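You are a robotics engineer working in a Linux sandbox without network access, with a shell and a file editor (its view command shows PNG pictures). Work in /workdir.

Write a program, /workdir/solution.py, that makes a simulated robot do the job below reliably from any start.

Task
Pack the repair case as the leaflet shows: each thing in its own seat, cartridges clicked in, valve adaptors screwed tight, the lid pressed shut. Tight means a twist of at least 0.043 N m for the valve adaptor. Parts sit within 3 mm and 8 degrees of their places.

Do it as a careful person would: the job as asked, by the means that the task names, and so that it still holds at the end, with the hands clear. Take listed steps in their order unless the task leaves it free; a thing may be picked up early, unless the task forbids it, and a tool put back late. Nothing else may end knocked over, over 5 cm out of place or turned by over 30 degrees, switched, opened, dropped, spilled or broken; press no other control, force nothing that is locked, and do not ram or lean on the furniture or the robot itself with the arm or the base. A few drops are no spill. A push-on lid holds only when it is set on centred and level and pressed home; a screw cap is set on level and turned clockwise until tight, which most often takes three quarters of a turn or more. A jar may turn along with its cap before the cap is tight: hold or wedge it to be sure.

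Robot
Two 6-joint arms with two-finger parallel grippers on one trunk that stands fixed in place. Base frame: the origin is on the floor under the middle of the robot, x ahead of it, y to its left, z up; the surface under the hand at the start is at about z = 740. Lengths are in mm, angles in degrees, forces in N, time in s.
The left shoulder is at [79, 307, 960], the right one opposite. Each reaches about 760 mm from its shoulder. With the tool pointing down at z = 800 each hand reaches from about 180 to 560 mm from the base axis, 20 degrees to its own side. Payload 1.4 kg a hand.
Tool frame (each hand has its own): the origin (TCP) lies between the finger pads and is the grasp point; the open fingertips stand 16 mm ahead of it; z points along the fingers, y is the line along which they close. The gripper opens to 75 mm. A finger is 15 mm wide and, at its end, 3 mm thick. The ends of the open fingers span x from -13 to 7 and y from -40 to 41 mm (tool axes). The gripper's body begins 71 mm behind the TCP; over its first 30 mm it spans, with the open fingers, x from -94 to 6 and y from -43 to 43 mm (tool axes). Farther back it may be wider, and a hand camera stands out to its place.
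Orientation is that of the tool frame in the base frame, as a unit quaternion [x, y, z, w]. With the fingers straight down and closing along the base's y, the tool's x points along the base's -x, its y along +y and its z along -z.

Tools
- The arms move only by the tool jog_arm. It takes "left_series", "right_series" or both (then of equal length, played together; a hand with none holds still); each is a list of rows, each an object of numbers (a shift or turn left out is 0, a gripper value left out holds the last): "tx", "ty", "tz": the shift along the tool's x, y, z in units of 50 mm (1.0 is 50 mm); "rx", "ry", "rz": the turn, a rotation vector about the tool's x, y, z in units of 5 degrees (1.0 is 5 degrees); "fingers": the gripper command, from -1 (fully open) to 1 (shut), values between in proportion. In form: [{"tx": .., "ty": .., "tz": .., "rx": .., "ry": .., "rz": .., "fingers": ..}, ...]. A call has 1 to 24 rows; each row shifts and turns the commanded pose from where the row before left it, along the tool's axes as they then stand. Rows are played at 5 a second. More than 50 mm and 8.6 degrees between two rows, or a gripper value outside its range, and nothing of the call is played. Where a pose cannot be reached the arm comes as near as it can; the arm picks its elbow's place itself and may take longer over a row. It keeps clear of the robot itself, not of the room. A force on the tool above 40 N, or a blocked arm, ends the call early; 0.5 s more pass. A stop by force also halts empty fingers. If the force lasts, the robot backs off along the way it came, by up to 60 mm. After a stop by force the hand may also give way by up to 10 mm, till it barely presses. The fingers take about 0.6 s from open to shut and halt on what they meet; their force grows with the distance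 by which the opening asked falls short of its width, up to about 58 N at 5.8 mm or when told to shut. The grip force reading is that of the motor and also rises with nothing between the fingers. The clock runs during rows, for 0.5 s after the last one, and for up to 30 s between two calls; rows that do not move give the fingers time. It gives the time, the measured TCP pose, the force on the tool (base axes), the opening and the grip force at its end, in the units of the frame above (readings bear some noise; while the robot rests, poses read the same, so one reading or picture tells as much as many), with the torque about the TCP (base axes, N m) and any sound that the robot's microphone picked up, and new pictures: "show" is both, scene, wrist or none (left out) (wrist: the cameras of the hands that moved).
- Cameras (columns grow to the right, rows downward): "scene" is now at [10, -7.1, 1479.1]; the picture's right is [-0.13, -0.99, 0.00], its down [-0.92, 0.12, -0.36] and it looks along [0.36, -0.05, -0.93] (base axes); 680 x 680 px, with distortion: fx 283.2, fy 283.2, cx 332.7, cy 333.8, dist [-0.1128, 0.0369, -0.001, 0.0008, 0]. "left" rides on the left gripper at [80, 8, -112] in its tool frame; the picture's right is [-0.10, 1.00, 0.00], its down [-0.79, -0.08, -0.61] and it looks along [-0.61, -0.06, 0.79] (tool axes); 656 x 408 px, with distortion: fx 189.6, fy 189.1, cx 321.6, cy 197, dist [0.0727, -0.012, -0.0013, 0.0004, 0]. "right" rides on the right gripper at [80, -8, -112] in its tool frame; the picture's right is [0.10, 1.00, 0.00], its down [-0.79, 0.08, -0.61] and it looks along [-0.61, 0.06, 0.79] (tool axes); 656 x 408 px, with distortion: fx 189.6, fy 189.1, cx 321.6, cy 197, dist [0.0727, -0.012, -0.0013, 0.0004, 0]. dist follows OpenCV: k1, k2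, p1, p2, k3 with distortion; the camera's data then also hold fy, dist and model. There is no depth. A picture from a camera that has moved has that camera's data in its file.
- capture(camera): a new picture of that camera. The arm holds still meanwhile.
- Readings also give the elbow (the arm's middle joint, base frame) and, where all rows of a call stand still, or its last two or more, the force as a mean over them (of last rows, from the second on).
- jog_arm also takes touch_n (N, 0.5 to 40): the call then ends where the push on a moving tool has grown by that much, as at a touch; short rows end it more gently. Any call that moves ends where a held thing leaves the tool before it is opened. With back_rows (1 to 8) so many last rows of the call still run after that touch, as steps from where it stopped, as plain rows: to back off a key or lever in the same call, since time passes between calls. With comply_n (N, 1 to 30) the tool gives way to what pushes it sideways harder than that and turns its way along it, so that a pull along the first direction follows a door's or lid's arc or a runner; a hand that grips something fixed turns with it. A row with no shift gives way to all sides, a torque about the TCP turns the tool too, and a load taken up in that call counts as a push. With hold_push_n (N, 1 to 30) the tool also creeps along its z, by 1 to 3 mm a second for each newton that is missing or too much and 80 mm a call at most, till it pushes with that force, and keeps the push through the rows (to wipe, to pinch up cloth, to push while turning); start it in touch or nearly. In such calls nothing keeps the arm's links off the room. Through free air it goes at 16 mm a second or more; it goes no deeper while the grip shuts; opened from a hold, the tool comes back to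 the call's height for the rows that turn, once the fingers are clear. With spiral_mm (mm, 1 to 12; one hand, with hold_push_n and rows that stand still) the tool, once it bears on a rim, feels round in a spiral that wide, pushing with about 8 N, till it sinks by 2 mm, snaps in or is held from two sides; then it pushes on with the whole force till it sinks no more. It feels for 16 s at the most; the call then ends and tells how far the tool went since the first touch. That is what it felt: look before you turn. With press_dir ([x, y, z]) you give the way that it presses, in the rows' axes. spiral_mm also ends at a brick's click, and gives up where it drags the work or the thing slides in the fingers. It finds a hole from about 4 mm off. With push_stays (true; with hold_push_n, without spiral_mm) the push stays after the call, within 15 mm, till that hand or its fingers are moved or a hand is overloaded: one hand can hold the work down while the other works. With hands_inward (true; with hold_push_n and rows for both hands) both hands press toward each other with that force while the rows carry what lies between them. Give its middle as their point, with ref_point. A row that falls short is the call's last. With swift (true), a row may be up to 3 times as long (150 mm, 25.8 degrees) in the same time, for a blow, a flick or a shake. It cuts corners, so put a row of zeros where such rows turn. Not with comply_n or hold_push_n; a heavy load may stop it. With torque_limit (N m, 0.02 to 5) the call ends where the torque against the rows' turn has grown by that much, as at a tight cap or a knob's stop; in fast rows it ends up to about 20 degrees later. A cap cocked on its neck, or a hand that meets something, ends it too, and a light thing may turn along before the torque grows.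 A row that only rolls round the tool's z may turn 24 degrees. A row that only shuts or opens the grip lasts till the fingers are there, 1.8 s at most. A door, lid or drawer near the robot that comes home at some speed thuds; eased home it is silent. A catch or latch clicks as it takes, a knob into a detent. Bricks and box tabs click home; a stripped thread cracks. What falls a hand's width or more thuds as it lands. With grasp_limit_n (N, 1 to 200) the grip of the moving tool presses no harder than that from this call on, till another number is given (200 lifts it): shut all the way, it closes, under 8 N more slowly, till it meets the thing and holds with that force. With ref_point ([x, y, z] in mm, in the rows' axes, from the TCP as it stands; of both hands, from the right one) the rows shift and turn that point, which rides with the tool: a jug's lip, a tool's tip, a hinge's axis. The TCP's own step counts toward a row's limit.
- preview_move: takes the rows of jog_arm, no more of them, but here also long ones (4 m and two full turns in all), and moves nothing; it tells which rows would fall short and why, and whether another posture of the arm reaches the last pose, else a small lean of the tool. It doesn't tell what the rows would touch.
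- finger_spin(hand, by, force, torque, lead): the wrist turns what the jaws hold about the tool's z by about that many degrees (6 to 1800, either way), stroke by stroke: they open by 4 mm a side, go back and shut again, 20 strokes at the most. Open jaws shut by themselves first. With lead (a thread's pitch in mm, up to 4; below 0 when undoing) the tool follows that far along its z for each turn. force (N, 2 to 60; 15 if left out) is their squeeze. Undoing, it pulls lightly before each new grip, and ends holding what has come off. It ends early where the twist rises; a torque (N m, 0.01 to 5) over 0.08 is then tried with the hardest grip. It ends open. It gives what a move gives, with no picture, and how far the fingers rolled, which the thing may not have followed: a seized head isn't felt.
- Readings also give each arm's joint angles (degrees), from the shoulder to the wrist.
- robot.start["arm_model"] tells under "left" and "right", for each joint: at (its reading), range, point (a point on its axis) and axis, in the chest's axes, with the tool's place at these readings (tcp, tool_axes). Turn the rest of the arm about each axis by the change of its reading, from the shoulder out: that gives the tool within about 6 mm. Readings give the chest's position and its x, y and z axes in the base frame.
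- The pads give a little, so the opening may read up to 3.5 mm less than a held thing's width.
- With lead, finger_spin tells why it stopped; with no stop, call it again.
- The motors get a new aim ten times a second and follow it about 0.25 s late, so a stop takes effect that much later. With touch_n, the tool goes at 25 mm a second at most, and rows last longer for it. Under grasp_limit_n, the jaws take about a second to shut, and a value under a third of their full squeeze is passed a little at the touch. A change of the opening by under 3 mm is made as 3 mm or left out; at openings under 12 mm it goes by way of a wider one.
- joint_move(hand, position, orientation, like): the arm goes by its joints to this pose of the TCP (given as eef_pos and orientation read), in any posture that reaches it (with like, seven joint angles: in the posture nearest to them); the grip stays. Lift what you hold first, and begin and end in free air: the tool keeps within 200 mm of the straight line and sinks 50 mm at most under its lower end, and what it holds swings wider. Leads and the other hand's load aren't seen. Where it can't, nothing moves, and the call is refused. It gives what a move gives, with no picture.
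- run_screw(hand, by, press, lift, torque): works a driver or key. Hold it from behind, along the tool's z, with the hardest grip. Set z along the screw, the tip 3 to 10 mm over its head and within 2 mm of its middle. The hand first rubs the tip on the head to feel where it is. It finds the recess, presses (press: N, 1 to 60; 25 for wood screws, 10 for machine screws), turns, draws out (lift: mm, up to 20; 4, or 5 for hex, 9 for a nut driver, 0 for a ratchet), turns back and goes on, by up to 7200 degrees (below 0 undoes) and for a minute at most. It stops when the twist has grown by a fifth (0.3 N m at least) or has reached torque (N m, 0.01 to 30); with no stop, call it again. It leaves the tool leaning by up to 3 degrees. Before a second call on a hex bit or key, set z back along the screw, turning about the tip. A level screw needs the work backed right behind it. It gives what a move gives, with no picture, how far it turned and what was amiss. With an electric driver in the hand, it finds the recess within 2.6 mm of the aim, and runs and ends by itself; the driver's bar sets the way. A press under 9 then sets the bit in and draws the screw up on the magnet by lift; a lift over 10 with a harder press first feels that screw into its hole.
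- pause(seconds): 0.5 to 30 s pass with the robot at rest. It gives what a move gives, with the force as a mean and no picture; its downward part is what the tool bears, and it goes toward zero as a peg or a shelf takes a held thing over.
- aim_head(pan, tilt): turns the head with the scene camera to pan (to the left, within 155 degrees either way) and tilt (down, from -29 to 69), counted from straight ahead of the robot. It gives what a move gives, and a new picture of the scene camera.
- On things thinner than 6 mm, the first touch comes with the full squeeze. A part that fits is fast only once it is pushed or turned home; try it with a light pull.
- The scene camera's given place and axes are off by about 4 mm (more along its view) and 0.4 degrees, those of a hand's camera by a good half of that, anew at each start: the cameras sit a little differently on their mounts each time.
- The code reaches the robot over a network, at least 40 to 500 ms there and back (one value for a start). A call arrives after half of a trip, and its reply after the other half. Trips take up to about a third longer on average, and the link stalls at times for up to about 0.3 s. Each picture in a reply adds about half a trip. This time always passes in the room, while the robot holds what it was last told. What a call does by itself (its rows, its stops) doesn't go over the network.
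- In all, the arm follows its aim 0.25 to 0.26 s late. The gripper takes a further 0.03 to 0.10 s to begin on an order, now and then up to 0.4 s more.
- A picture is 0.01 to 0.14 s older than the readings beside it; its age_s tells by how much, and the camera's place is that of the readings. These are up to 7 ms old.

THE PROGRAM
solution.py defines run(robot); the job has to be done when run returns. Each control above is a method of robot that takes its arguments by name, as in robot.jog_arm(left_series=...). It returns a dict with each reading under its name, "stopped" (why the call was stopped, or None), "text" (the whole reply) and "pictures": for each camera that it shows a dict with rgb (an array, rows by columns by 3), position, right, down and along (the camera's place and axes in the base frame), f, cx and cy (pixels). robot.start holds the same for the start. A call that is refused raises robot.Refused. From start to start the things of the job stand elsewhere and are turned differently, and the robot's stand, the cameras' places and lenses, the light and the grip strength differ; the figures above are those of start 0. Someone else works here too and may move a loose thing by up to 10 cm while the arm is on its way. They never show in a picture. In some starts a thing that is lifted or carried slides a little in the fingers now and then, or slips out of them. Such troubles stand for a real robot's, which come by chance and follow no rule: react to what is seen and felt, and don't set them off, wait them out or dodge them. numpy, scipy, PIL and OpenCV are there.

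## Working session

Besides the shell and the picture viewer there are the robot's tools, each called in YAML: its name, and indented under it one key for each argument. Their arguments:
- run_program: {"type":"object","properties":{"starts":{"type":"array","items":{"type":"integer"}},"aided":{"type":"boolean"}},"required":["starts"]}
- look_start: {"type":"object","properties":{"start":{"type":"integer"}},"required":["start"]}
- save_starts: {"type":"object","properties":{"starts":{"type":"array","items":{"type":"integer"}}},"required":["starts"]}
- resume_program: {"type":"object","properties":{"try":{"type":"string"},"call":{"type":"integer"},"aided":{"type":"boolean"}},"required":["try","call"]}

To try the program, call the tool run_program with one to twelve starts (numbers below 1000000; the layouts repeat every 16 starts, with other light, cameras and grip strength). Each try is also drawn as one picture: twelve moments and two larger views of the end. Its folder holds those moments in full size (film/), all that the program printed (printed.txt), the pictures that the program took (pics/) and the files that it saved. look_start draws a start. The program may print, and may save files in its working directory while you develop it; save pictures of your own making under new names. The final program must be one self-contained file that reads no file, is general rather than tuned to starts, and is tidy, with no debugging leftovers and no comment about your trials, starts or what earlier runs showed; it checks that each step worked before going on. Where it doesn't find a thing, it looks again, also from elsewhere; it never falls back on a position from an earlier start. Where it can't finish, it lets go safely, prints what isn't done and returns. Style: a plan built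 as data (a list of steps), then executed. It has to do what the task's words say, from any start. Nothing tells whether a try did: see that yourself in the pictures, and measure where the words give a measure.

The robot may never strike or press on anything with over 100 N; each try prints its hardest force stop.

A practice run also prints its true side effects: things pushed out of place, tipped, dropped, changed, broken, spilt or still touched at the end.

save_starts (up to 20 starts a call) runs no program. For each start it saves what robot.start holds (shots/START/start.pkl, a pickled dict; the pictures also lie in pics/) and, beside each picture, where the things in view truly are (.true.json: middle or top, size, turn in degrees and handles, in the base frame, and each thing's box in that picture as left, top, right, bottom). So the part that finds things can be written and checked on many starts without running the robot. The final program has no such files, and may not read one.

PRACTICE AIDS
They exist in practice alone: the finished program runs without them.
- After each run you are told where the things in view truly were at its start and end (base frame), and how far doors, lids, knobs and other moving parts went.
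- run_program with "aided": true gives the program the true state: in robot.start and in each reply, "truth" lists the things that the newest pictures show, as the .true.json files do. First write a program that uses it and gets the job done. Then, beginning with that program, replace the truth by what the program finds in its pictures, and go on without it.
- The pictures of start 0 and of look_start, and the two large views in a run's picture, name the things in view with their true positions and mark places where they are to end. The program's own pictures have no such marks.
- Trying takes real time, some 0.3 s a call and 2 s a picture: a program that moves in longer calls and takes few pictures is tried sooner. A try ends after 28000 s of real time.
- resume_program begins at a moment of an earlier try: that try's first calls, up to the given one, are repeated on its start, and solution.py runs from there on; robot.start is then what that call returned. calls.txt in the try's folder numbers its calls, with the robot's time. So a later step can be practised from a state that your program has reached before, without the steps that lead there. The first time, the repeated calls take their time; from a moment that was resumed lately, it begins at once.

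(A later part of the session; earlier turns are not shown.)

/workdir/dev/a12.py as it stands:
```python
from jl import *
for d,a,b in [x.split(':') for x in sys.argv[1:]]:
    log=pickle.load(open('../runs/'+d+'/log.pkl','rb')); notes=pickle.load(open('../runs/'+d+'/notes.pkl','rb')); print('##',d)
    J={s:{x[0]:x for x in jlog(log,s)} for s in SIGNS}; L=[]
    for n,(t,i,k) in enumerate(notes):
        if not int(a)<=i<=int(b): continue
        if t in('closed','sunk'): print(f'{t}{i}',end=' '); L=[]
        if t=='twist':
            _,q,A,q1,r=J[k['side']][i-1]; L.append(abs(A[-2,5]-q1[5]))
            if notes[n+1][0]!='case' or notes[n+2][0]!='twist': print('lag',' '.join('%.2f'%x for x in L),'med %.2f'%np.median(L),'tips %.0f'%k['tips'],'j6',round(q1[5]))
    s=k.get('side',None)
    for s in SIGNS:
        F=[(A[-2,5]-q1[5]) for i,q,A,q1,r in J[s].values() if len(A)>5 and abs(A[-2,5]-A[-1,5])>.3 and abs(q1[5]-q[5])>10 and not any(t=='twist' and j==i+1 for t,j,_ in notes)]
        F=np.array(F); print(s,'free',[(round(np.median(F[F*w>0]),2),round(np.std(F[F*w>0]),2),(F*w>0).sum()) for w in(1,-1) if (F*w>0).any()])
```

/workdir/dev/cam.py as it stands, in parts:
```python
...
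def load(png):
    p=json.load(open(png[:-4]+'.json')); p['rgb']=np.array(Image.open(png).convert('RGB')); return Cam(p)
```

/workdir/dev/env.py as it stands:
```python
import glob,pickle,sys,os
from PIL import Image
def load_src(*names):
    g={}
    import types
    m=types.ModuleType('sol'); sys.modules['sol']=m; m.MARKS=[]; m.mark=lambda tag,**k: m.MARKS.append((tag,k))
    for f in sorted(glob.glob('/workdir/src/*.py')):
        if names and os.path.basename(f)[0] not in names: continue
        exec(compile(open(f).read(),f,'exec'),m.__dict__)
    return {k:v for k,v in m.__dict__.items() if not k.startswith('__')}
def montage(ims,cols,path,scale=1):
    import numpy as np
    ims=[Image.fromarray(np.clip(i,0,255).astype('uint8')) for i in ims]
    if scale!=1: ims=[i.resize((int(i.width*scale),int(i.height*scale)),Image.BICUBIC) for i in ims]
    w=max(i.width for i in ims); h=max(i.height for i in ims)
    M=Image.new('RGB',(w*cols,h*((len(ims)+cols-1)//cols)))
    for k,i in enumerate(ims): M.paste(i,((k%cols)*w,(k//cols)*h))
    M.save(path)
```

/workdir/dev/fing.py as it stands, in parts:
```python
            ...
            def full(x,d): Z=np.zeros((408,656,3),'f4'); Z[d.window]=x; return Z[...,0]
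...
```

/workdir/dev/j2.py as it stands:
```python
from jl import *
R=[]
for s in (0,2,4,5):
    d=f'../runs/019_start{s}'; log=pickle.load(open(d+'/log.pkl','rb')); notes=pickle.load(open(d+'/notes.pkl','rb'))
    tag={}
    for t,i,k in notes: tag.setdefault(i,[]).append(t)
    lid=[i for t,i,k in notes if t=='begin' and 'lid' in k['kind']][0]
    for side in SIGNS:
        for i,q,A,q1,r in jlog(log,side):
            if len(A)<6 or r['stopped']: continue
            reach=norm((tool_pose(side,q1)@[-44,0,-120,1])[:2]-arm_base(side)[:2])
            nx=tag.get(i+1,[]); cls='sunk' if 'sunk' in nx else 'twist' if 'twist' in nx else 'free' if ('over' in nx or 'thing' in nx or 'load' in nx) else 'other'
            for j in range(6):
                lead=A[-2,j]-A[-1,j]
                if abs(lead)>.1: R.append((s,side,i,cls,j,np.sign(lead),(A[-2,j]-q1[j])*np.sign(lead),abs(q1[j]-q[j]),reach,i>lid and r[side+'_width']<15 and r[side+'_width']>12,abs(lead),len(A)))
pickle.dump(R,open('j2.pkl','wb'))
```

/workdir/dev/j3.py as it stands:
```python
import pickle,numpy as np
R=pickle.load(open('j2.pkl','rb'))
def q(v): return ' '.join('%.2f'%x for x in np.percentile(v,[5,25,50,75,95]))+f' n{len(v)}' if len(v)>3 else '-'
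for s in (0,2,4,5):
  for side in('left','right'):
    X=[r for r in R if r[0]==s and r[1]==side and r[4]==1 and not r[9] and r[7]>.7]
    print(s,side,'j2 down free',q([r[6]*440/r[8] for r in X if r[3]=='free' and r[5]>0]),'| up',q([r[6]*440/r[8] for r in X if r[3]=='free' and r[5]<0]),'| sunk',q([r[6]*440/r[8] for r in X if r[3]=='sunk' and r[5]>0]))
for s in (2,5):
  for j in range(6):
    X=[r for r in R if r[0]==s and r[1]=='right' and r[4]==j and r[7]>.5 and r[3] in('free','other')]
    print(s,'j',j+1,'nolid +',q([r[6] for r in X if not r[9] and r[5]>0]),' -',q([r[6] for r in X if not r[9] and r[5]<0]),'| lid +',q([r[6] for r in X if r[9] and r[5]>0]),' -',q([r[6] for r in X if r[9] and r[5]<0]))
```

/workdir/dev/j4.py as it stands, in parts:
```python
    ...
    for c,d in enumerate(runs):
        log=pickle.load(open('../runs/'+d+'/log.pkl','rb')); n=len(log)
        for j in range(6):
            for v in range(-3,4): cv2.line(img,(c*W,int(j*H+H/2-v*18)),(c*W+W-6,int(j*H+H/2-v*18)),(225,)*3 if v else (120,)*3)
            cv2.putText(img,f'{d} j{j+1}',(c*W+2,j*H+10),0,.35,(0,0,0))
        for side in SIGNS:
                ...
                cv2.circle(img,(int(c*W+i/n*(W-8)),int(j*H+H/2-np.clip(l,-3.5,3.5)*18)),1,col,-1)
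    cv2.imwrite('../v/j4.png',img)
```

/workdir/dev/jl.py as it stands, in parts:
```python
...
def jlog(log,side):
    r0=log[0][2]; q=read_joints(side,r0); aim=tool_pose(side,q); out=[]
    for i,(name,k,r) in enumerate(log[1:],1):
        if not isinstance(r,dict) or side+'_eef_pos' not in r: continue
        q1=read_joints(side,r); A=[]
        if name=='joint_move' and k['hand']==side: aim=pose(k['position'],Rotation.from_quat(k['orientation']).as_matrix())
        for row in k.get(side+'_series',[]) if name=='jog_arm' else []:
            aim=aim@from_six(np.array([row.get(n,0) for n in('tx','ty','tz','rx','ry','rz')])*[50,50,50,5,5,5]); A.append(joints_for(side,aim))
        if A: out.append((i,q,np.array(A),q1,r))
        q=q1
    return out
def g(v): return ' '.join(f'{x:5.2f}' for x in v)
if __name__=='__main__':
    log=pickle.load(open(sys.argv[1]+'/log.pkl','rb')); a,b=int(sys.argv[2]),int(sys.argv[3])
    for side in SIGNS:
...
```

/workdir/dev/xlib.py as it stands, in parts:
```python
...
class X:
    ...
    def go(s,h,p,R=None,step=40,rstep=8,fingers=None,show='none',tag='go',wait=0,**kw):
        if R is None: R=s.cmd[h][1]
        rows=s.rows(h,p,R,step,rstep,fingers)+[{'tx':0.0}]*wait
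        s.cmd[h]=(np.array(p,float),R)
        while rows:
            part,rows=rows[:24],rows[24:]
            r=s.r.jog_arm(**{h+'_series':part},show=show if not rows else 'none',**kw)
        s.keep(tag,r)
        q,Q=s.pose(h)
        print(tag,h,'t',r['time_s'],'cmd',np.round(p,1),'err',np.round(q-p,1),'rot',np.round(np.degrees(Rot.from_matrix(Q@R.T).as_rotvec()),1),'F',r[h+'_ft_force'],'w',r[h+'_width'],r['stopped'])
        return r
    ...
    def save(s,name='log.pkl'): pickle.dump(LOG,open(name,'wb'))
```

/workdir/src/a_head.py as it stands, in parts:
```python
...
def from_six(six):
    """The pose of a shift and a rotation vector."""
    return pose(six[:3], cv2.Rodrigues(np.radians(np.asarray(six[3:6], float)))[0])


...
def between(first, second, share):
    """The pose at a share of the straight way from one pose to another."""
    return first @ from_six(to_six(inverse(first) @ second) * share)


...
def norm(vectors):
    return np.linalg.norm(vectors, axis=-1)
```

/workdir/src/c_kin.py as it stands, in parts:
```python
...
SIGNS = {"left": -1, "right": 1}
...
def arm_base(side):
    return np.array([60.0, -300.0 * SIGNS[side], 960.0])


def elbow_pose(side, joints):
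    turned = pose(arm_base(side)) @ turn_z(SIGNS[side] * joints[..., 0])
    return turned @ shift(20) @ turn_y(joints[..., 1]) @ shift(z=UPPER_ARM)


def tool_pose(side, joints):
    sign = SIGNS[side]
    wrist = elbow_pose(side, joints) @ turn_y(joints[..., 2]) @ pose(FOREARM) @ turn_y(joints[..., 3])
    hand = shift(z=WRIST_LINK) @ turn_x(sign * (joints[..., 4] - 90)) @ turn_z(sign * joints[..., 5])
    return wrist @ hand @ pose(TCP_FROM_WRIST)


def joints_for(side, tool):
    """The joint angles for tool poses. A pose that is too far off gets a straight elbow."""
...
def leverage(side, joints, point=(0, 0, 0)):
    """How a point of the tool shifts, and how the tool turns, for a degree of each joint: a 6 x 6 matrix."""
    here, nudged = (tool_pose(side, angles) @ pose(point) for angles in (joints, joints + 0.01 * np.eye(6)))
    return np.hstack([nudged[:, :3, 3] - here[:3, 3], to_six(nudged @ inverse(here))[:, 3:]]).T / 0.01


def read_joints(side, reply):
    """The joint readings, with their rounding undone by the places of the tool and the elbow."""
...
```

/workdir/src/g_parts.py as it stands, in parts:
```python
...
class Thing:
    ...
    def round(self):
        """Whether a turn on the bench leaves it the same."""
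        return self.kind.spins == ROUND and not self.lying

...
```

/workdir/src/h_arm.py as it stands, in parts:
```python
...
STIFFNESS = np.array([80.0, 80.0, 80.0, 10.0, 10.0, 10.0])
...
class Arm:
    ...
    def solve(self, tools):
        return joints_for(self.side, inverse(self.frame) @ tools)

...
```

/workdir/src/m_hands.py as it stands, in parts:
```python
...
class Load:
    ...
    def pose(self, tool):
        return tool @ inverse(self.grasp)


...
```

View /workdir/v/j4.png

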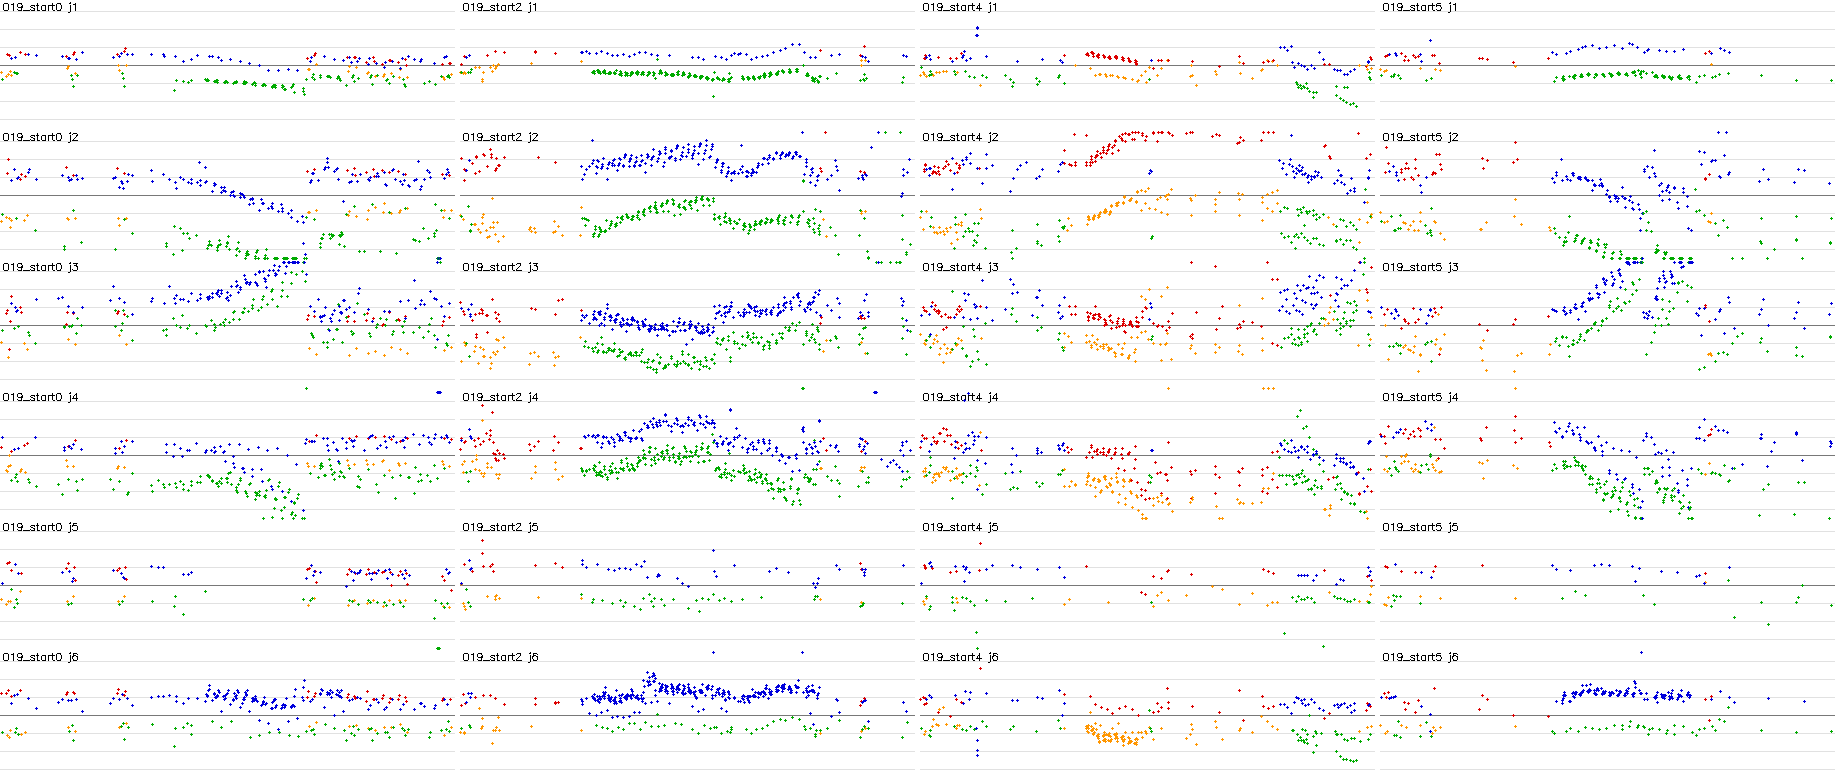

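```bash
cd /workdir/dev; cat > j5.py <<'E'
from jl import *
import cv2
def series(log,side):
    out=[]
    for i,q,A,q1,r in jlog(log,side):
        J=leverage(side,q1); W=np.concatenate([np.array(r[side+'_ft_force'])*np.degrees(1)/1000, r[side+'_moment']])
        tau=J.T@W
        out.append([i,*(A[-1]-q1),*(-np.degrees(tau/STIFFNESS)),len(A),r[side+'_width']])
    return np.array(out)
if __name__=='__main__':
    runs=sys.argv[1:]
    W,H=460,130; img=np.full((6*H,len(runs)*W,3),255,np.uint8)
    for c,d in enumerate(runs):
        log=pickle.load(open('../runs/'+d+'/log.pkl','rb')); n=len(log)
        for j in range(6):
            for v in range(-3,4): cv2.line(img,(c*W,int(j*H+H/2-v*18)),(c*W+W-6,int(j*H+H/2-v*18)),(225,)*3 if v else (120,)*3)
            cv2.putText(img,f'{d} j{j+1}',(c*W+2,j*H+10),0,.35,(0,0,0))
        for side in SIGNS:
            S=series(log,side); np.save(f'j5_{d}_{side}.npy',S)
            for row in S:
                for j in range(6):
                    cv2.circle(img,(int(c*W+row[0]/n*(W-8)),int(j*H+H/2-np.clip(row[1+j]-row[7+j],-3.5,3.5)*18)),0,(0,0,220) if side=='left' else (220,0,0),-1)
            k=S[:,0]<300
            print(d,side,[ '%.2f/%.2f'%(np.polyfit(S[k,1+j],S[k,7+j],1)[0],np.std(S[k,1+j]-S[k,7+j])) for j in range(6)])
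    cv2.imwrite('../v/j4.png',img)
E
python3 j5.py 019_start0 019_start2 019_start4 019_start5
```

```text
019_start0 left ['0.15/0.29', '-0.03/0.88', '0.49/0.88', '6.80/5.23', '0.34/0.75', '0.35/0.74']
019_start0 right ['0.05/0.23', '-0.01/0.63', '0.40/0.84', '1.28/4.86', '0.61/0.62', '0.30/0.63']
019_start2 left ['0.37/0.27', '-0.28/0.86', '0.90/0.91', '0.74/6.10', '0.63/0.63', '0.47/1.01']
019_start2 right ['0.53/0.27', '-0.43/0.93', '1.28/0.65', '-0.29/5.41', '-0.13/0.84', '-0.34/1.13']
019_start4 left ['0.19/0.24', '-0.12/0.84', '0.84/0.84', '-0.12/6.02', '0.42/0.61', '0.69/0.72']
019_start4 right ['0.69/0.36', '-0.16/1.02', '0.65/1.02', '1.71/6.85', '0.85/1.04', '0.84/1.05']
019_start5 left ['0.39/0.23', '0.17/0.67', '0.54/0.80', '-0.38/4.97', '0.46/0.56', '0.43/0.80']
019_start5 right ['0.94/0.19', '0.09/0.68', '1.03/0.58', '-0.77/4.32', '0.83/0.89', '0.41/0.67']
```

```bash
cd /workdir/dev; cat > j6.py <<'E'
from jl import *
for d in ('019_start5','019_start0'):
  log=pickle.load(open('../runs/'+d+'/log.pkl','rb'))
  for side in SIGNS:
    P=[];M=[]
    for i,q,A,q1,r in jlog(log,side):
        if i>330: break
        J=leverage(side,q1); tau=np.radians(A[-1]-q1)*STIFFNESS
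        W=-np.linalg.solve(J.T,tau); W[:3]*=1000/np.degrees(1)
        P.append(W); M.append(np.concatenate([r[side+'_ft_force'],r[side+'_moment']]))
    P,M=np.array(P),np.array(M)
    print(d,side,len(P),'corr',[round(np.corrcoef(P[:,j],M[:,j])[0,1],2) for j in range(6)],'sd pred',P.std(0),'sd meas',M.std(0),'mean',M.mean(0))
print(log[300][2]['text'])
for i in range(len(P)-12,len(P)): print(g(P[i]),'|',g(M[i]))
E
python3 j6.py
```

```text
019_start5 left 240 corr [np.float64(0.09), np.float64(0.03), np.float64(0.16), np.float64(-0.14), np.float64(0.05), np.float64(-0.06)] sd pred [23.76 14.29  5.72  3.6   5.37  2.32] sd meas [3.24 2.03 1.26 0.06 0.06 0.03] mean [ 0.29 -0.01  0.28 -0.   -0.   -0.  ]
019_start5 right 87 corr [np.float64(0.72), np.float64(0.71), np.float64(0.67), np.float64(0.3), np.float64(0.46), np.float64(0.14)] sd pred [4.46 2.71 2.76 0.63 1.16 0.38] sd meas [2.87 1.81 2.25 0.06 0.08 0.08] mean [-0.56 -0.61  0.7   0.01  0.01 -0.  ]
019_start0 left 64 corr [np.float64(0.1), np.float64(-0.09), np.float64(-0.03), np.float64(-0.05), np.float64(-0.29), np.float64(-0.07)] sd pred [23.16 42.53 12.61  9.03  6.49  5.35] sd meas [2.84 2.8  1.62 0.04 0.07 0.04] mean [ 0.9  -0.16 -0.07  0.   -0.01  0.  ]
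019_start0 right 262 corr [np.float64(0.41), np.float64(0.04), np.float64(0.53), np.float64(-0.17), np.float64(0.03), np.float64(0.24)] sd pred [4.92 3.68 1.7  0.88 1.17 0.39] sd meas [2.79 2.51 1.01 0.04 0.05 0.03] mean [-1.37 -0.78  0.03  0.02 -0.02 -0.  ]
time_s: 605.4
left_eef_pos: [172.2, 509.8, 1015.3]
left_orientation: [-0.415, 0.91, 0.005, -0.018]
left_ft_force: [-0.4, -0.6, 0.2]
left_mean force: [-0.06, -0.03, 0.08]
left_moment: [-0.01, 0.02, -0.02]
left_width: 0.0
left_grip_force: 9.8
left_joint angles: [-58.9, 3.6, 0.0, 93.2, 84.6, 91.6, -9.8]
left_elbow: [78.9, 330.8, 1223.1]
right_eef_pos: [482.3, -119.1, 778.5]
right_orientation: [0.707, -0.693, -0.079, -0.117]
right_ft_force: [-3.8, -1.9, 0.5]
right_mean force: [-3.24, -1.59, 1.34]
right_moment: [0.06, -0.06, 0.0]
right_width: 6.9
right_grip_force: 46.3
right_joint angles: [23.3, 47.1, 0.0, 84.1, 39.6, 76.6, -66.9]
right_elbow: [256.0, -216.2, 1139.9]
right joints allow a turn about the tool's z of: [190.0, -50.0]
chest position: [0.0, -0.0, 960.0]
chest axes: [[1.0, 0.0, 0.0], [0.0, 1.0, 0.0], [0.0, 0.0, 1.0]]
head pan, tilt: [-0.1, 60.1]
 2.60  1.14  0.42 -0.29  0.63  0.05 | -6.00 -2.50  0.20  0.04 -0.09  0.02
-0.36 -0.46  2.28  0.07 -0.03  0.01 | -6.90 -1.80  1.90  0.06 -0.05  0.03
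-0.36 -0.46  2.28  0.07 -0.03  0.01 | -5.40 -2.10  1.80  0.05 -0.06 -0.05
 2.63  0.98  1.08 -0.29  0.69  0.06 | -3.70 -1.00  0.10  0.02 -0.04  0.01
 8.07 14.67  2.41 -3.67  2.08  0.02 | -3.50 -6.10  0.30  0.10  0.05  0.04
 5.86 10.83  2.33 -2.72  1.57  0.03 | -0.80 -0.40  1.60  0.03  0.01  0.05
-0.13 -0.04  0.07  0.01 -0.03  0.02 | -3.10 -5.40 -1.10  0.07 -0.02  0.01
 0.00  0.18  0.12 -0.04  0.00  0.02 |  2.20  2.90 -0.50 -0.05 -0.01  0.00
 1.35  1.03  0.86 -0.28  0.30  0.04 | -2.90 -5.40 -0.90  0.03 -0.03  0.02
 1.34  1.08  0.81 -0.29  0.31  0.02 | -5.00 -9.10 -0.10  0.08 -0.08  0.01
12.59 20.82  7.39 -5.33  3.17 -0.01 |  0.80  0.40  0.70  0.01 -0.02  0.02
14.19 -9.78  9.11  2.53  2.88 -0.41 |  3.80 -3.70  2.30 -0.02 -0.16 -0.05
```

```bash
cd /workdir/dev; cat > j7.py <<'E'
from jl import *
KEYS=('tx','ty','tz','rx','ry','rz'); SC=np.array([50,50,50,5,5,5.])
def replay(log,side,rule):
    q=read_joints(side,log[0][2]); aim=tool_pose(side,q); out=[]
    for i,(name,k,r) in enumerate(log[1:],1):
        if not isinstance(r,dict) or side+'_eef_pos' not in r: continue
        q1=Q[i]
        if name=='joint_move' and k['hand']==side: aim=pose(k['position'],Rotation.from_quat(k['orientation']).as_matrix())
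        rows=k.get(side+'_series',[]) if name=='jog_arm' else []
        if rows:
            R=np.array([[row.get(n,0) for n in KEYS] for row in rows])*SC
            A=rule(aim,R,tool_pose(side,q)); aim=A[-1]
            if len(A)>=8:
                a=joints_for(side,np.array(A[-2:])); w=np.sign(a[0]-a[1])*(np.abs(a[0]-a[1])>.05)*(np.abs(q1-q)>.6)
                out.append([i,*w,*(a[0]-q1)])
        q=q1
    return np.array(out)
def plain(aim,R,meas):
    A=[]
    for s in R: aim=aim@from_six(s); A.append(aim)
    return A
def after(aim,R,meas):
    A=[]
    for s in R: aim=aim@from_six([0,0,0,*s[3:]])@pose(s[:3]); A.append(aim)
    return A
def rounded(n): return lambda aim,R,meas: plain(aim,(R/SC).round(n)*SC,meas)
def measured_axes(aim,R,meas):
    A=[]; M=meas; 
    for s in R:
        M=M@from_six(s); a=aim.copy(); a[:3,3]+=M[:3,3]-meas[:3,3]; a[:3,:3]=M[:3,:3]@meas[:3,:3].T@aim[:3,:3]; A.append(a)
    return A
def meas_trans(aim,R,meas):
    A=[]; M=meas; P=plain(aim,R,meas)
    for s,p in zip(R,P):
        M=M@from_six(s); a=p.copy(); a[:3,3]=aim[:3,3]+M[:3,3]-meas[:3,3]; A.append(a)
    return A
def euler(aim,R,meas):
    A=[]
    for s in R: aim=aim@pose(s[:3],Rotation.from_euler('xyz',s[3:],degrees=True).as_matrix()); A.append(aim)
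    return A
if __name__=='__main__':
  for d,side in (('019_start0','right'),('019_start4','left'),('019_start5','right'),('019_start2','right')):
    log=pickle.load(open('../runs/'+d+'/log.pkl','rb'))
    Q={i:read_joints(side,r) for i,(n,k,r) in enumerate(log) if isinstance(r,dict) and side+'_eef_pos' in r}
    for name,rule in dict(plain=plain,after=after,r2=rounded(2),r3=rounded(3),meas=measured_axes,meast=meas_trans,euler=euler).items():
        S=replay(log,side,rule)
        print(d,name.ljust(6),g([np.mean([np.subtract(*np.percentile(S[S[:,1+j]==w,7+j],[85,15])) for w in(1,-1)]) for j in range(6)]))
E
python3 j7.py
```

```text
019_start0 plain   0.59  2.26  1.97  1.40  0.97  0.88
019_start0 after  194.57 47.53 81.27 84.30 28.20 290.52
019_start0 r2      3.71  3.30  7.91  7.69  1.77  3.32
019_start0 r3      0.67  1.99  2.12  1.57  0.98  0.83
019_start0 meas    5.38  8.12 11.95 13.83  4.07  6.48
019_start0 meast   5.36  6.21  7.80  9.15  1.01  5.44
019_start0 euler   1.91  4.84  4.00  3.70  5.81  3.41
019_start4 plain   1.12  2.02  1.79  2.13  1.29  1.36
019_start4 after  153.31 52.02 78.97 101.51 23.14 327.47
019_start4 r2      7.22  6.40 18.89 18.82  4.29  7.56
019_start4 r3      1.15  2.02  1.84  2.33  1.34  1.54
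019_start4 meas   11.71 22.07 34.44 48.68 25.81 14.64
019_start4 meast   4.96  4.78  9.01 10.05  1.84  4.16
019_start4 euler   3.32 13.35 11.54  9.48 10.73  6.50
019_start5 plain   0.46  2.39  3.23  2.43  1.06  0.76
019_start5 after  51.22 34.06 42.58 22.74 22.57 46.69
019_start5 r2      2.57  5.18 10.69  9.95  1.52  3.08
019_start5 r3      0.55  2.52  3.36  2.52  1.07  0.84
019_start5 meas    4.57  9.14 16.59 17.08  5.80  3.97
019_start5 meast   2.80  2.16  3.57  4.30  1.34  2.57
019_start5 euler   2.69  4.56  3.00  7.56  7.07  2.79
019_start2 plain   0.43  1.35  1.53  1.63  0.85  0.78
019_start2 after  32.05 42.08 28.68 21.90  2.18 35.99
019_start2 r2      5.44  9.73 28.09 20.17  1.41  6.11
019_start2 r3      0.52  1.89  1.68  1.28  0.88  0.92
019_start2 meas   10.20 12.97 17.71 21.87 20.93 10.09
019_start2 meast   3.96  3.86  2.62  2.52  0.94  3.80
019_start2 euler   1.62  8.68 11.62 12.07  5.63  2.54
```

```bash
cd /workdir/dev; cat > j8.py <<'E'
import j7
from j7 import *
def last(eps):
    def rule(aim,R,meas):
        A=plain(aim,R,meas); A[-1]=A[-1]@from_six(-eps*R[-1]); return A
    return rule
def dead(t,r):
    def rule(aim,R,meas):
        R=R.copy(); R[norm(R[:,:3])<t,:3]=0; R[norm(R[:,3:])<r,3:]=0; return plain(aim,R,meas)
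    return rule
def deadc(t):
    def rule(aim,R,meas):
        R=R.copy(); R[np.abs(R/SC)<t]=0; return plain(aim,R,meas)
    return rule
def leak(eps):
    return lambda aim,R,meas: plain(between(aim,meas,eps),R,meas)
rules={'plain':plain,'last.005':last(.005),'last-.005':last(-.005),'dead.05':dead(.05,0),'dead.2':dead(.2,0),'deadr.02':dead(0,.02),'deadc.002':deadc(.002),'r4':rounded(4),'leak.003':leak(.003),'leak.02':leak(.02)}
for d,side in (('019_start0','right'),('019_start4','left'),('019_start5','right'),('019_start2','right')):
    log=pickle.load(open('../runs/'+d+'/log.pkl','rb'))
    j7.Q={i:read_joints(side,r) for i,(n,k,r) in enumerate(log) if isinstance(r,dict) and side+'_eef_pos' in r}
    for name,rule in rules.items():
        S=replay(log,side,rule)
        print(d,name.ljust(10),g([np.mean([np.subtract(*np.percentile(S[S[:,1+j]==w,7+j],[85,15])) for w in(1,-1)]) for j in range(6)]))
E
python3 j8.py; head -c 1500 ../runs/019_start5/calls.txt; sed -n 700,702p ../runs/019_start5/calls.txt | cut -c1-900
```

```text
019_start0 plain       0.59  2.26  1.97  1.40  0.97  0.88
019_start0 last.005    0.69  3.04  2.73  2.42  1.07  1.01
019_start0 last-.005   0.56  1.75  1.70  1.37  1.10  1.06
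019_start0 dead.05     0.56  2.24  1.85  1.33  0.97  0.86
019_start0 dead.2      2.32  3.61  9.32  8.84  1.07  2.30
019_start0 deadr.02    0.56  2.01  1.88  1.31  0.98  0.89
019_start0 deadc.002   2.12  1.76  4.50  3.85  1.12  2.04
019_start0 r4          0.58  2.27  2.02  1.43  0.97  0.87
019_start0 leak.003    0.52  2.09  1.70  1.24  0.97  0.86
019_start0 leak.02     0.44  1.70  1.31  1.11  1.04  0.75
019_start4 plain       1.12  2.02  1.79  2.13  1.29  1.36
019_start4 last.005    1.12  3.66  2.05  6.83  3.38  1.85
019_start4 last-.005   1.46  2.64  1.59  4.54  2.89  1.88
019_start4 dead.05     1.13  2.17  1.55  1.88  1.32  1.52
019_start4 dead.2      5.20  5.17 12.82  9.48  1.83  3.54
019_start4 deadr.02    1.24  2.24  1.74  2.08  1.17  1.55
019_start4 deadc.002   5.82  5.48 14.02 11.25  2.27  4.24
019_start4 r4          1.14  2.02  1.73  2.03  1.30  1.37
019_start4 leak.003    1.04  1.79  1.49  1.41  1.26  1.41
019_start4 leak.02     1.06  1.67  1.26  1.19  1.37  1.51
019_start5 plain       0.46  2.39  3.23  2.43  1.06  0.76
019_start5 last.005    0.43  3.14  3.75  2.88  2.05  1.08
019_start5 last-.005   0.61  2.22  2.70  2.27  1.50  0.67
019_start5 dead.05     0.65  1.89  1.90  1.83  1.05  0.88
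019_start5 dead.2      1.47  2.85 10.24  7.76  1.08  1.61
019_start5 deadr.02    0.46  2.30  3.20  2.47  1.07  0.73
019_start5 deadc.002   0.78  1.64  8.28  7.00  1.11  1.02
019_start5 r4          0.46  2.40  3.26  2.45  1.06  0.76
019_start5 leak.003    0.46  2.16  2.87  2.23  1.07  0.75
019_start5 leak.02     0.52  1.84  1.83  1.81  1.06  0.75
019_start2 plain       0.43  1.35  1.53  1.63  0.85  0.78
019_start2 last.005    0.45  1.64  1.90  1.89  0.88  1.50
019_start2 last-.005   0.47  1.10  1.24  1.51  0.98  1.19
019_start2 dead.05     0.41  1.54  1.83  1.72  0.85  0.76
019_start2 dead.2      1.97 15.18 33.07 20.95  0.85  2.02
019_start2 deadr.02    0.42  1.37  1.54  1.65  0.85  0.78
019_start2 deadc.002   3.12  4.05 19.21 15.59  1.03  3.31
019_start2 r4          0.43  1.36  1.56  1.67  0.85  0.80
019_start2 leak.003    0.38  1.28  1.34  1.47  0.84  0.79
019_start2 leak.02     0.35  1.22  1.18  1.31  0.91  0.73
1 2.3 s jog_arm
2 3.3 s joint_move
3 7.3 s jog_arm
4 9.7 s jog_arm
5 10.6 s joint_move
6 14.2 s jog_arm
7 15.5 s aim_head
8 37.0 s jog_arm
9 38.0 s jog_arm
10 39.0 s jog_arm
11 41.8 s jog_arm
12 42.8 s jog_arm
13 46.0 s jog_arm
14 47.0 s jog_arm
15 50.1 s jog_arm
16 51.1 s jog_arm
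17 52.6 s jog_arm
18 58.7 s jog_arm
19 59.6 s jog_arm
20 65.9 s jog_arm
21 69.5 s jog_arm
22 70.4 s jog_arm
23 77.0 s jog_arm
24 80.5 s jog_arm
25 81.5 s jog_arm
26 87.9 s jog_arm
27 92.1 s jog_arm
28 93.0 s jog_arm
29 99.3 s jog_arm
30 102.7 s jog_arm
31 103.6 s jog_arm
32 110.0 s jog_arm
33 111.2 s jog_arm
34 115.8 s jog_arm
35 116.7 s jog_arm
36 119.6 s jog_arm
37 120.6 s jog_arm
38 123.8 s jog_arm
39 124.7 s jog_arm
40 127.8 s jog_arm
41 128.8 s jog_arm
42 130.3 s jog_arm
43 136.5 s jog_arm
44 137.5 s jog_arm
45 143.7 s jog_arm
46 149.3 s jog_arm
47 150.7 s jog_arm
48 151.7 s jog_arm
49 158.1 s jog_arm
50 161.9 s jog_arm
51 162.9 s jog_arm
52 169.5 s jog_arm
53 173.4 s jog_arm
54 174.4 s jog_arm
55 180.9 s jog_arm
56 184.5 s jog_arm
57 185.5 s jog_arm
58 193.7 s jog_arm
59 199.3 s jog_arm
60 202.3 s jog_arm
61 203.3 s jog_arm
62 206.9 s jog_arm
63 209.1 s jog_arm
64 210.1 s jog_arm
65 211.1 s jog_arm
66 214.1 s jog_arm
67 216.2 s jog_arm
68 219.0 s jog_arm
69 224.6 s jog_arm
70 227.2 s jog_arm
71 229.4 s jog_arm
72 231.6 s jog_arm
73 232.5 s jog_arm
74 233.7 s jog_arm
75 238.5 s jog_arm
76 244.2 s jog_arm
77 248.2 s jog_arm
78 253.8 s jog_arm
79 256.4 s jog_arm
80 257.4 s jog_arm
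81 261.0 s jog_700 1468.1 s jog_arm
701 1469.3 s aim_head
702 1484.5 s jog_arm
```

```bash
cd /workdir/dev; cat > j9.py <<'E'
import j7
from j7 import *
def mod(f):
    return lambda aim,R,meas: plain(aim,f(R.copy()),meas)
def dt(t):
    def f(R): R[norm(R[:,:3])<t,:3]=0; return R
    return mod(f)
def rt(nt,nr):
    def f(R):
        if nt is not None: R[:,:3]=R[:,:3].round(nt)
        if nr is not None: R[:,3:]=R[:,3:].round(nr)
        return R
    return mod(f)
def absround(n,m):
    def rule(aim,R,meas):
        A=plain(aim,R,meas); a=A[-1].copy(); a[:3,3]=a[:3,3].round(n)
        if m: a[:3,:3]=Rotation.from_quat(Rotation.from_matrix(a[:3,:3]).as_quat().round(m)).as_matrix()
        A[-1]=a; return A
    return rule
rules={'plain':plain,**{f'dt{t}':dt(t) for t in (.02,.035,.07,.1)},'t1':rt(1,None),'t2':rt(2,None),'r1':rt(None,1),'r2':rt(None,2),'t1r2':rt(1,2),'t2r2':rt(2,2),'abs1':absround(1,0),'abs13':absround(1,3),'abs14':absround(1,4),'f16':mod(lambda R:(R/SC).astype(np.float16).astype(float)*SC)}
res={n:[] for n in rules}
for d,side in (('019_start0','right'),('019_start4','left'),('019_start5','right'),('019_start2','right')):
    log=pickle.load(open('../runs/'+d+'/log.pkl','rb'))
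    j7.Q={i:read_joints(side,r) for i,(n,k,r) in enumerate(log) if isinstance(r,dict) and side+'_eef_pos' in r}
    for name,rule in rules.items():
        S=replay(log,side,rule)
        res[name].append(np.mean([np.subtract(*np.percentile(S[S[:,1+j]==w,7+j],[85,15])) for w in(1,-1) for j in (1,2,3)]))
for n,v in res.items(): print(n.ljust(8),g(v))
E
python3 j9.py
```

```text
plain     1.88  1.98  2.68  1.50
dt0.02    1.88  1.98  2.67  1.50
dt0.035   1.87  1.98  2.45  1.50
dt0.07    1.60  2.30  1.55  2.68
dt0.1     2.05  3.78  2.99  5.60
t1        1.38  1.09  1.10  1.10
t2        1.88  2.03  2.68  1.47
r1        6.54  7.76  5.62 13.40
r2        1.60  1.81  2.63  1.03
t1r2      0.93  0.93  1.01  0.72
t2r2      1.60  1.83  2.60  1.00
abs1      1.88  2.08  2.61  1.56
abs13     1.90  2.11  2.82  1.12
abs14     1.72  2.08  2.50  1.61
f16       1.88  1.96  2.67  1.49
```

```bash
cd /workdir/dev
python3 - <<'E'
import re
s=open('jl.py').read()
s=s.replace("aim=aim@from_six(np.array([row.get(n,0) for n in('tx','ty','tz','rx','ry','rz')])*[50,50,50,5,5,5]); A.append","aim=aim@from_six(np.rint(np.array([row.get(n,0) for n in('tx','ty','tz','rx','ry','rz')])*500)/[10,10,10,100,100,100]); A.append")
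open('jl.py','w').write(s)
E
python3 j4.py 019_start0 019_start2 019_start4 019_start5
```

```text
(no output)
```

View /workdir/v/j4.png

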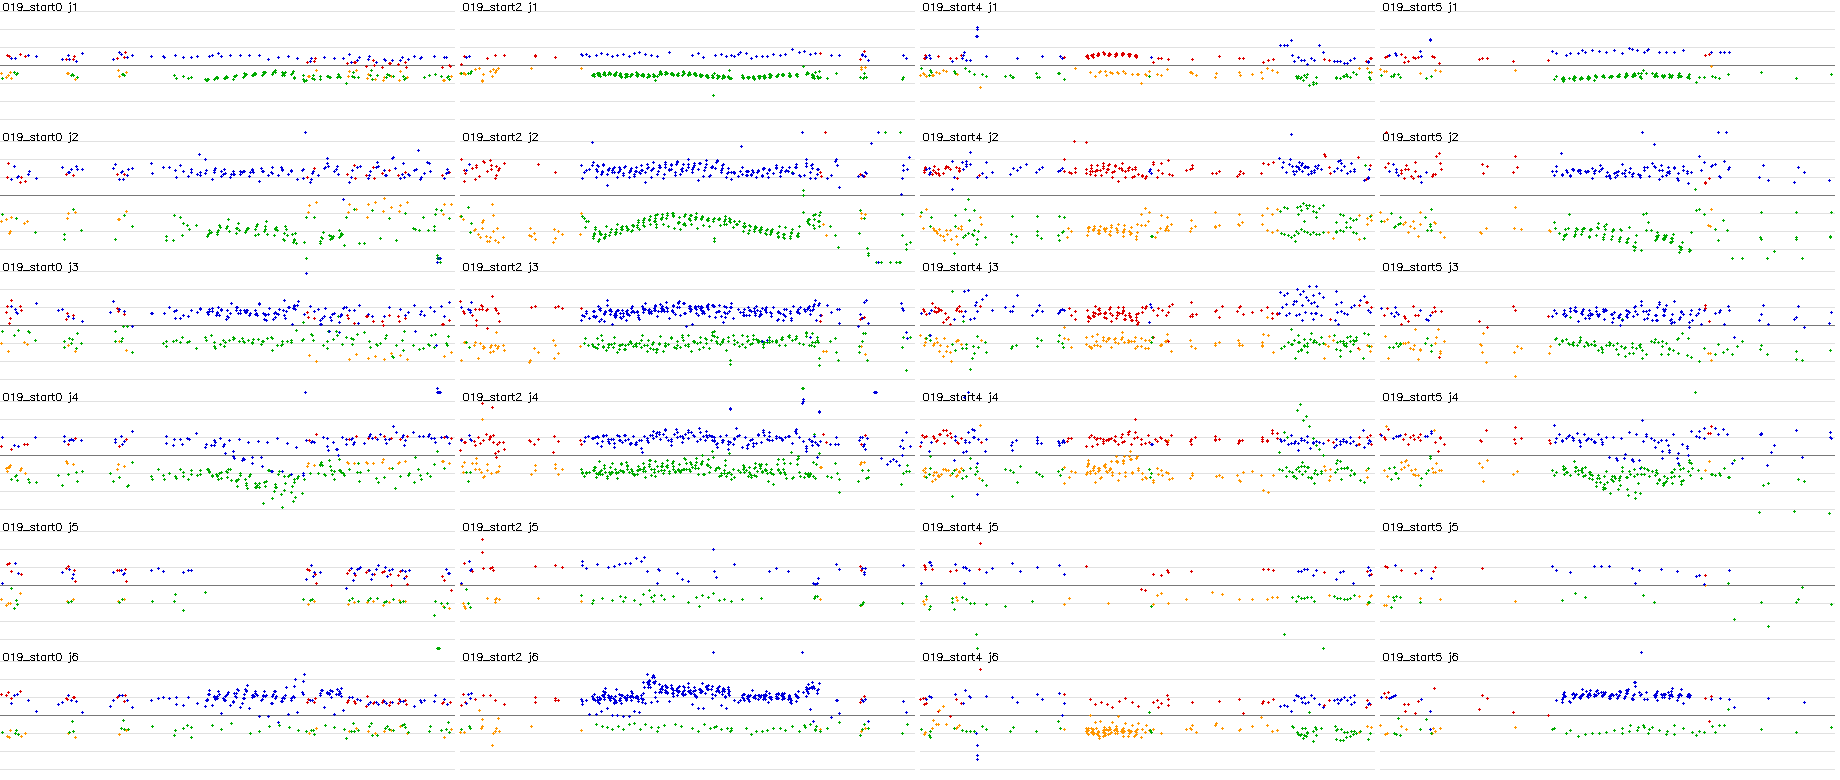

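```bash
cd /workdir/dev; python3 j2.py; python3 j3.py | cut -c1-200; python3 a12.py 2>&1 | tail -30 | cut -c1-220
```

```text
0 left j2 down free - | up - | sunk -
0 right j2 down free 0.92 1.18 1.29 1.42 1.61 n26 | up 1.65 1.99 2.13 2.25 2.41 n29 | sunk 1.93 2.06 2.15 2.24 2.39 n4
2 left j2 down free 0.81 0.94 1.13 1.31 1.43 n12 | up 1.74 1.91 2.04 2.26 2.46 n25 | sunk -
2 right j2 down free 1.10 1.18 1.52 1.64 1.88 n9 | up 1.88 1.93 2.06 2.09 2.17 n5 | sunk -
4 left j2 down free -0.04 1.16 1.27 1.51 1.73 n32 | up 1.75 1.86 2.00 2.04 2.12 n7 | sunk -
4 right j2 down free 1.02 1.22 1.35 1.47 1.78 n47 | up 1.79 2.06 2.20 2.31 2.39 n26 | sunk -
5 left j2 down free 0.84 1.23 1.45 1.50 1.64 n9 | up 1.69 1.96 2.06 2.16 2.28 n24 | sunk -
5 right j2 down free 1.27 1.39 1.59 1.73 1.78 n10 | up 1.86 1.91 1.94 2.25 2.43 n5 | sunk 2.51 2.63 3.10 3.56 3.65 n4
2 j 1 nolid + 0.42 0.49 0.56 0.63 1.10 n52  - -0.37 -0.21 -0.06 0.64 2.01 n63 | lid + 0.28 0.35 0.53 3.09 3.33 n5  - 0.56 0.63 1.09 2.80 3.26 n6
2 j 2 nolid + 0.77 1.08 1.25 1.39 2.36 n153  - -0.58 1.31 1.66 1.83 2.24 n92 | lid + -2.61 -2.43 0.42 1.41 2.59 n9  - -40.60 -35.36 1.15 3.02 3.52 n14
2 j 3 nolid + -0.21 0.49 0.70 0.90 1.21 n96  - 0.26 0.91 1.10 1.28 2.17 n76 | lid + -1.43 -0.65 -0.00 0.10 1.06 n10  - -40.70 -40.28 -10.58 1.16 2.21 n13
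2 j 4 nolid + 0.02 0.71 0.89 1.04 2.51 n86  - -0.35 0.84 0.99 1.11 1.32 n107 | lid + -0.66 -0.36 0.16 1.01 5.51 n16  - -0.25 0.66 1.10 1.45 1.88 n10
2 j 5 nolid + 0.06 0.68 0.89 1.13 1.36 n22  - -0.46 0.48 0.76 0.94 1.14 n27 | lid + -0.04 0.40 0.68 0.79 0.83 n5  - -
2 j 6 nolid + 0.01 0.70 1.11 2.43 3.01 n89  - 0.51 0.63 0.75 0.88 2.04 n60 | lid + -0.26 0.10 0.61 2.42 3.24 n6  - 0.42 0.50 0.78 3.13 3.97 n5
5 j 1 nolid + 0.45 0.64 0.71 0.80 1.46 n40  - -0.38 -0.17 0.58 0.69 1.91 n55 | lid + 0.40 0.85 1.06 1.09 1.12 n4  - -
5 j 2 nolid + 0.03 1.23 1.40 1.70 3.03 n103  - -0.29 1.07 1.75 2.02 2.47 n73 | lid + -2.66 -2.37 0.76 1.49 2.63 n16  - 0.94 2.76 3.41 3.55 3.56 n8
5 j 3 nolid + -0.34 0.39 0.62 0.81 1.30 n69  - -0.46 0.88 1.15 1.39 1.82 n55 | lid + -0.52 -0.06 0.11 0.26 1.88 n7  - 1.09 1.60 3.33 5.33 7.30 n15
5 j 4 nolid + -0.35 0.92 1.07 1.21 1.64 n63  - -0.07 0.78 1.02 1.27 1.52 n75 | lid + -1.10 -0.48 0.54 1.48 3.06 n17  - 0.69 1.45 1.90 3.17 3.22 n8
5 j 5 nolid + -0.21 0.35 0.63 0.80 1.04 n14  - -0.25 0.56 0.70 0.96 1.11 n17 | lid + -  - 0.45 1.34 1.47 1.84 2.20 n6
5 j 6 nolid + 0.58 0.87 1.10 2.35 3.64 n41  - 0.23 0.69 0.86 1.05 1.73 n60 | lid + 0.16 0.53 0.78 1.54 1.66 n8  - -
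```

```bash
cd /workdir/dev; cat > k1.py <<'E'
# gather free-air follow ends and nudges with the corrected aim
from jl import *
F=[];N=[]
for d in ['017_start0','017_start10','017_start12','017_start3','018_start10','018_start13','018_start3','018_start7','019_start0','019_start2','019_start4','019_start5']:
    try: log=pickle.load(open(f'../runs/{d}/log.pkl','rb')); notes=pickle.load(open(f'../runs/{d}/notes.pkl','rb'))
    except Exception as e: print(d,'no log'); continue
    tag={}
    for t,i,k in notes: tag.setdefault(i,[]).append((t,k))
    for side in SIGNS:
        held=None; events=sorted((i,t,k) for i,t,k in ((i,t,k.get('kind')) for t,i,k in notes if t=='load' and k['side']==side))
        for i,q,A,q1,r in jlog(log,side):
            for e in events:
                if e[0]==i+1 or e[0]==i: held=e[2]
            w=r[side+'_width']
            if held and r[side+'_grip_force']<8: held=None
            if r['stopped']: continue
            nx=[t for t,k in tag.get(i+1,[])]
            if len(A)==2 and np.abs(A[0]-A[1]).max()>.3: N.append(dict(d=d,side=side,i=i,q=q,A=A,q1=q1,held=held))
            elif len(A)>=7 and any(t in nx for t in('over','thing','load','held')) and 'sunk' not in nx: F.append(dict(d=d,side=side,i=i,q=q,A=A,q1=q1,held=held))
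pickle.dump((F,N),open('k1.pkl','wb')); print(len(F),len(N),sum(f['held']=='lid' for f in F))
E
python3 k1.py; cat > k2.py <<'E'
from jl import *
import cv2
F,N=pickle.load(open('k1.pkl','rb'))
def arms(side,q):
    c=(tool_pose(side,q)@[-44,0,-120,1])[:2]-arm_base(side)[:2]; e=elbow_pose(side,q)[:2,3]-arm_base(side)[:2]
    return norm(c),norm(c)-norm(e)*np.sign(e@c)
W,H=300,260; img=np.full((3*H,6*W,3),255,np.uint8)
def axes(c,r,t):
    for v in range(-3,4): cv2.line(img,(c*W,int(r*H+H/2-v*35)),(c*W+W-8,int(r*H+H/2-v*35)),(225,)*3 if v else (120,)*3)
    cv2.putText(img,t,(c*W+2,r*H+12),0,.4,(0,0,0))
for j in range(6):
    axes(j,0,f'j{j+1} lag vs lever'); axes(j,1,f'j{j+1} lag vs lead'); axes(j,2,f'j{j+1} got vs kick')
    for v in range(-4,5): cv2.line(img,(int(j*W+W/2+v*32),2*H+20),(int(j*W+W/2+v*32),3*H-20),(225,)*3)
    for f in F:
        lead=f['A'][-2,j]-f['A'][-1,j]
        if abs(lead)<.1 or abs(f['q1'][j]-f['q'][j])<.6: continue
        lag=f['A'][-2,j]-f['q1'][j]; a=arms(f['side'],f['q1']); x=(a[0]-150)/450 if j<2 else a[1]/400 if j==2 else (f['q1'][1:4].sum()-120)/120 if j==3 else (f['q1'][5]+120)/240
        col=(0,0,255) if f['held']=='lid' else (200,0,0)
        cv2.circle(img,(int(j*W+np.clip(x,0,1)*(W-10)),int(H/2-np.clip(lag,-3.6,3.6)*35)),1,col,-1)
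        cv2.circle(img,(int(j*W+W/2+np.clip(lead,-4,4)*32),int(1.5*H-np.clip(lag,-3.6,3.6)*35)),1,col,-1)
    for f in N:
        k=f['A'][0,j]-f['q'][j]
        if abs(f['A'][0,j]-f['A'][1,j])<.1: continue
        if j==1: k*=440/arms(f['side'],f['q1'])[0]
        col=(0,0,255) if f['held']=='lid' else (200,0,0)
        cv2.circle(img,(int(j*W+W/2+np.clip(k,-4.5,4.5)*32),int(2.5*H-np.clip((f['q1'][j]-f['q'][j])*2,-3.6,3.6)*35)),1,col,-1)
cv2.imwrite('../v/j4.png',img)
E
python3 k2.py
```

```text
017_start0 no log
017_start10 no log
017_start12 no log
017_start3 no log
018_start13 no log
018_start3 no log
018_start7 no log
312 2075 15
```

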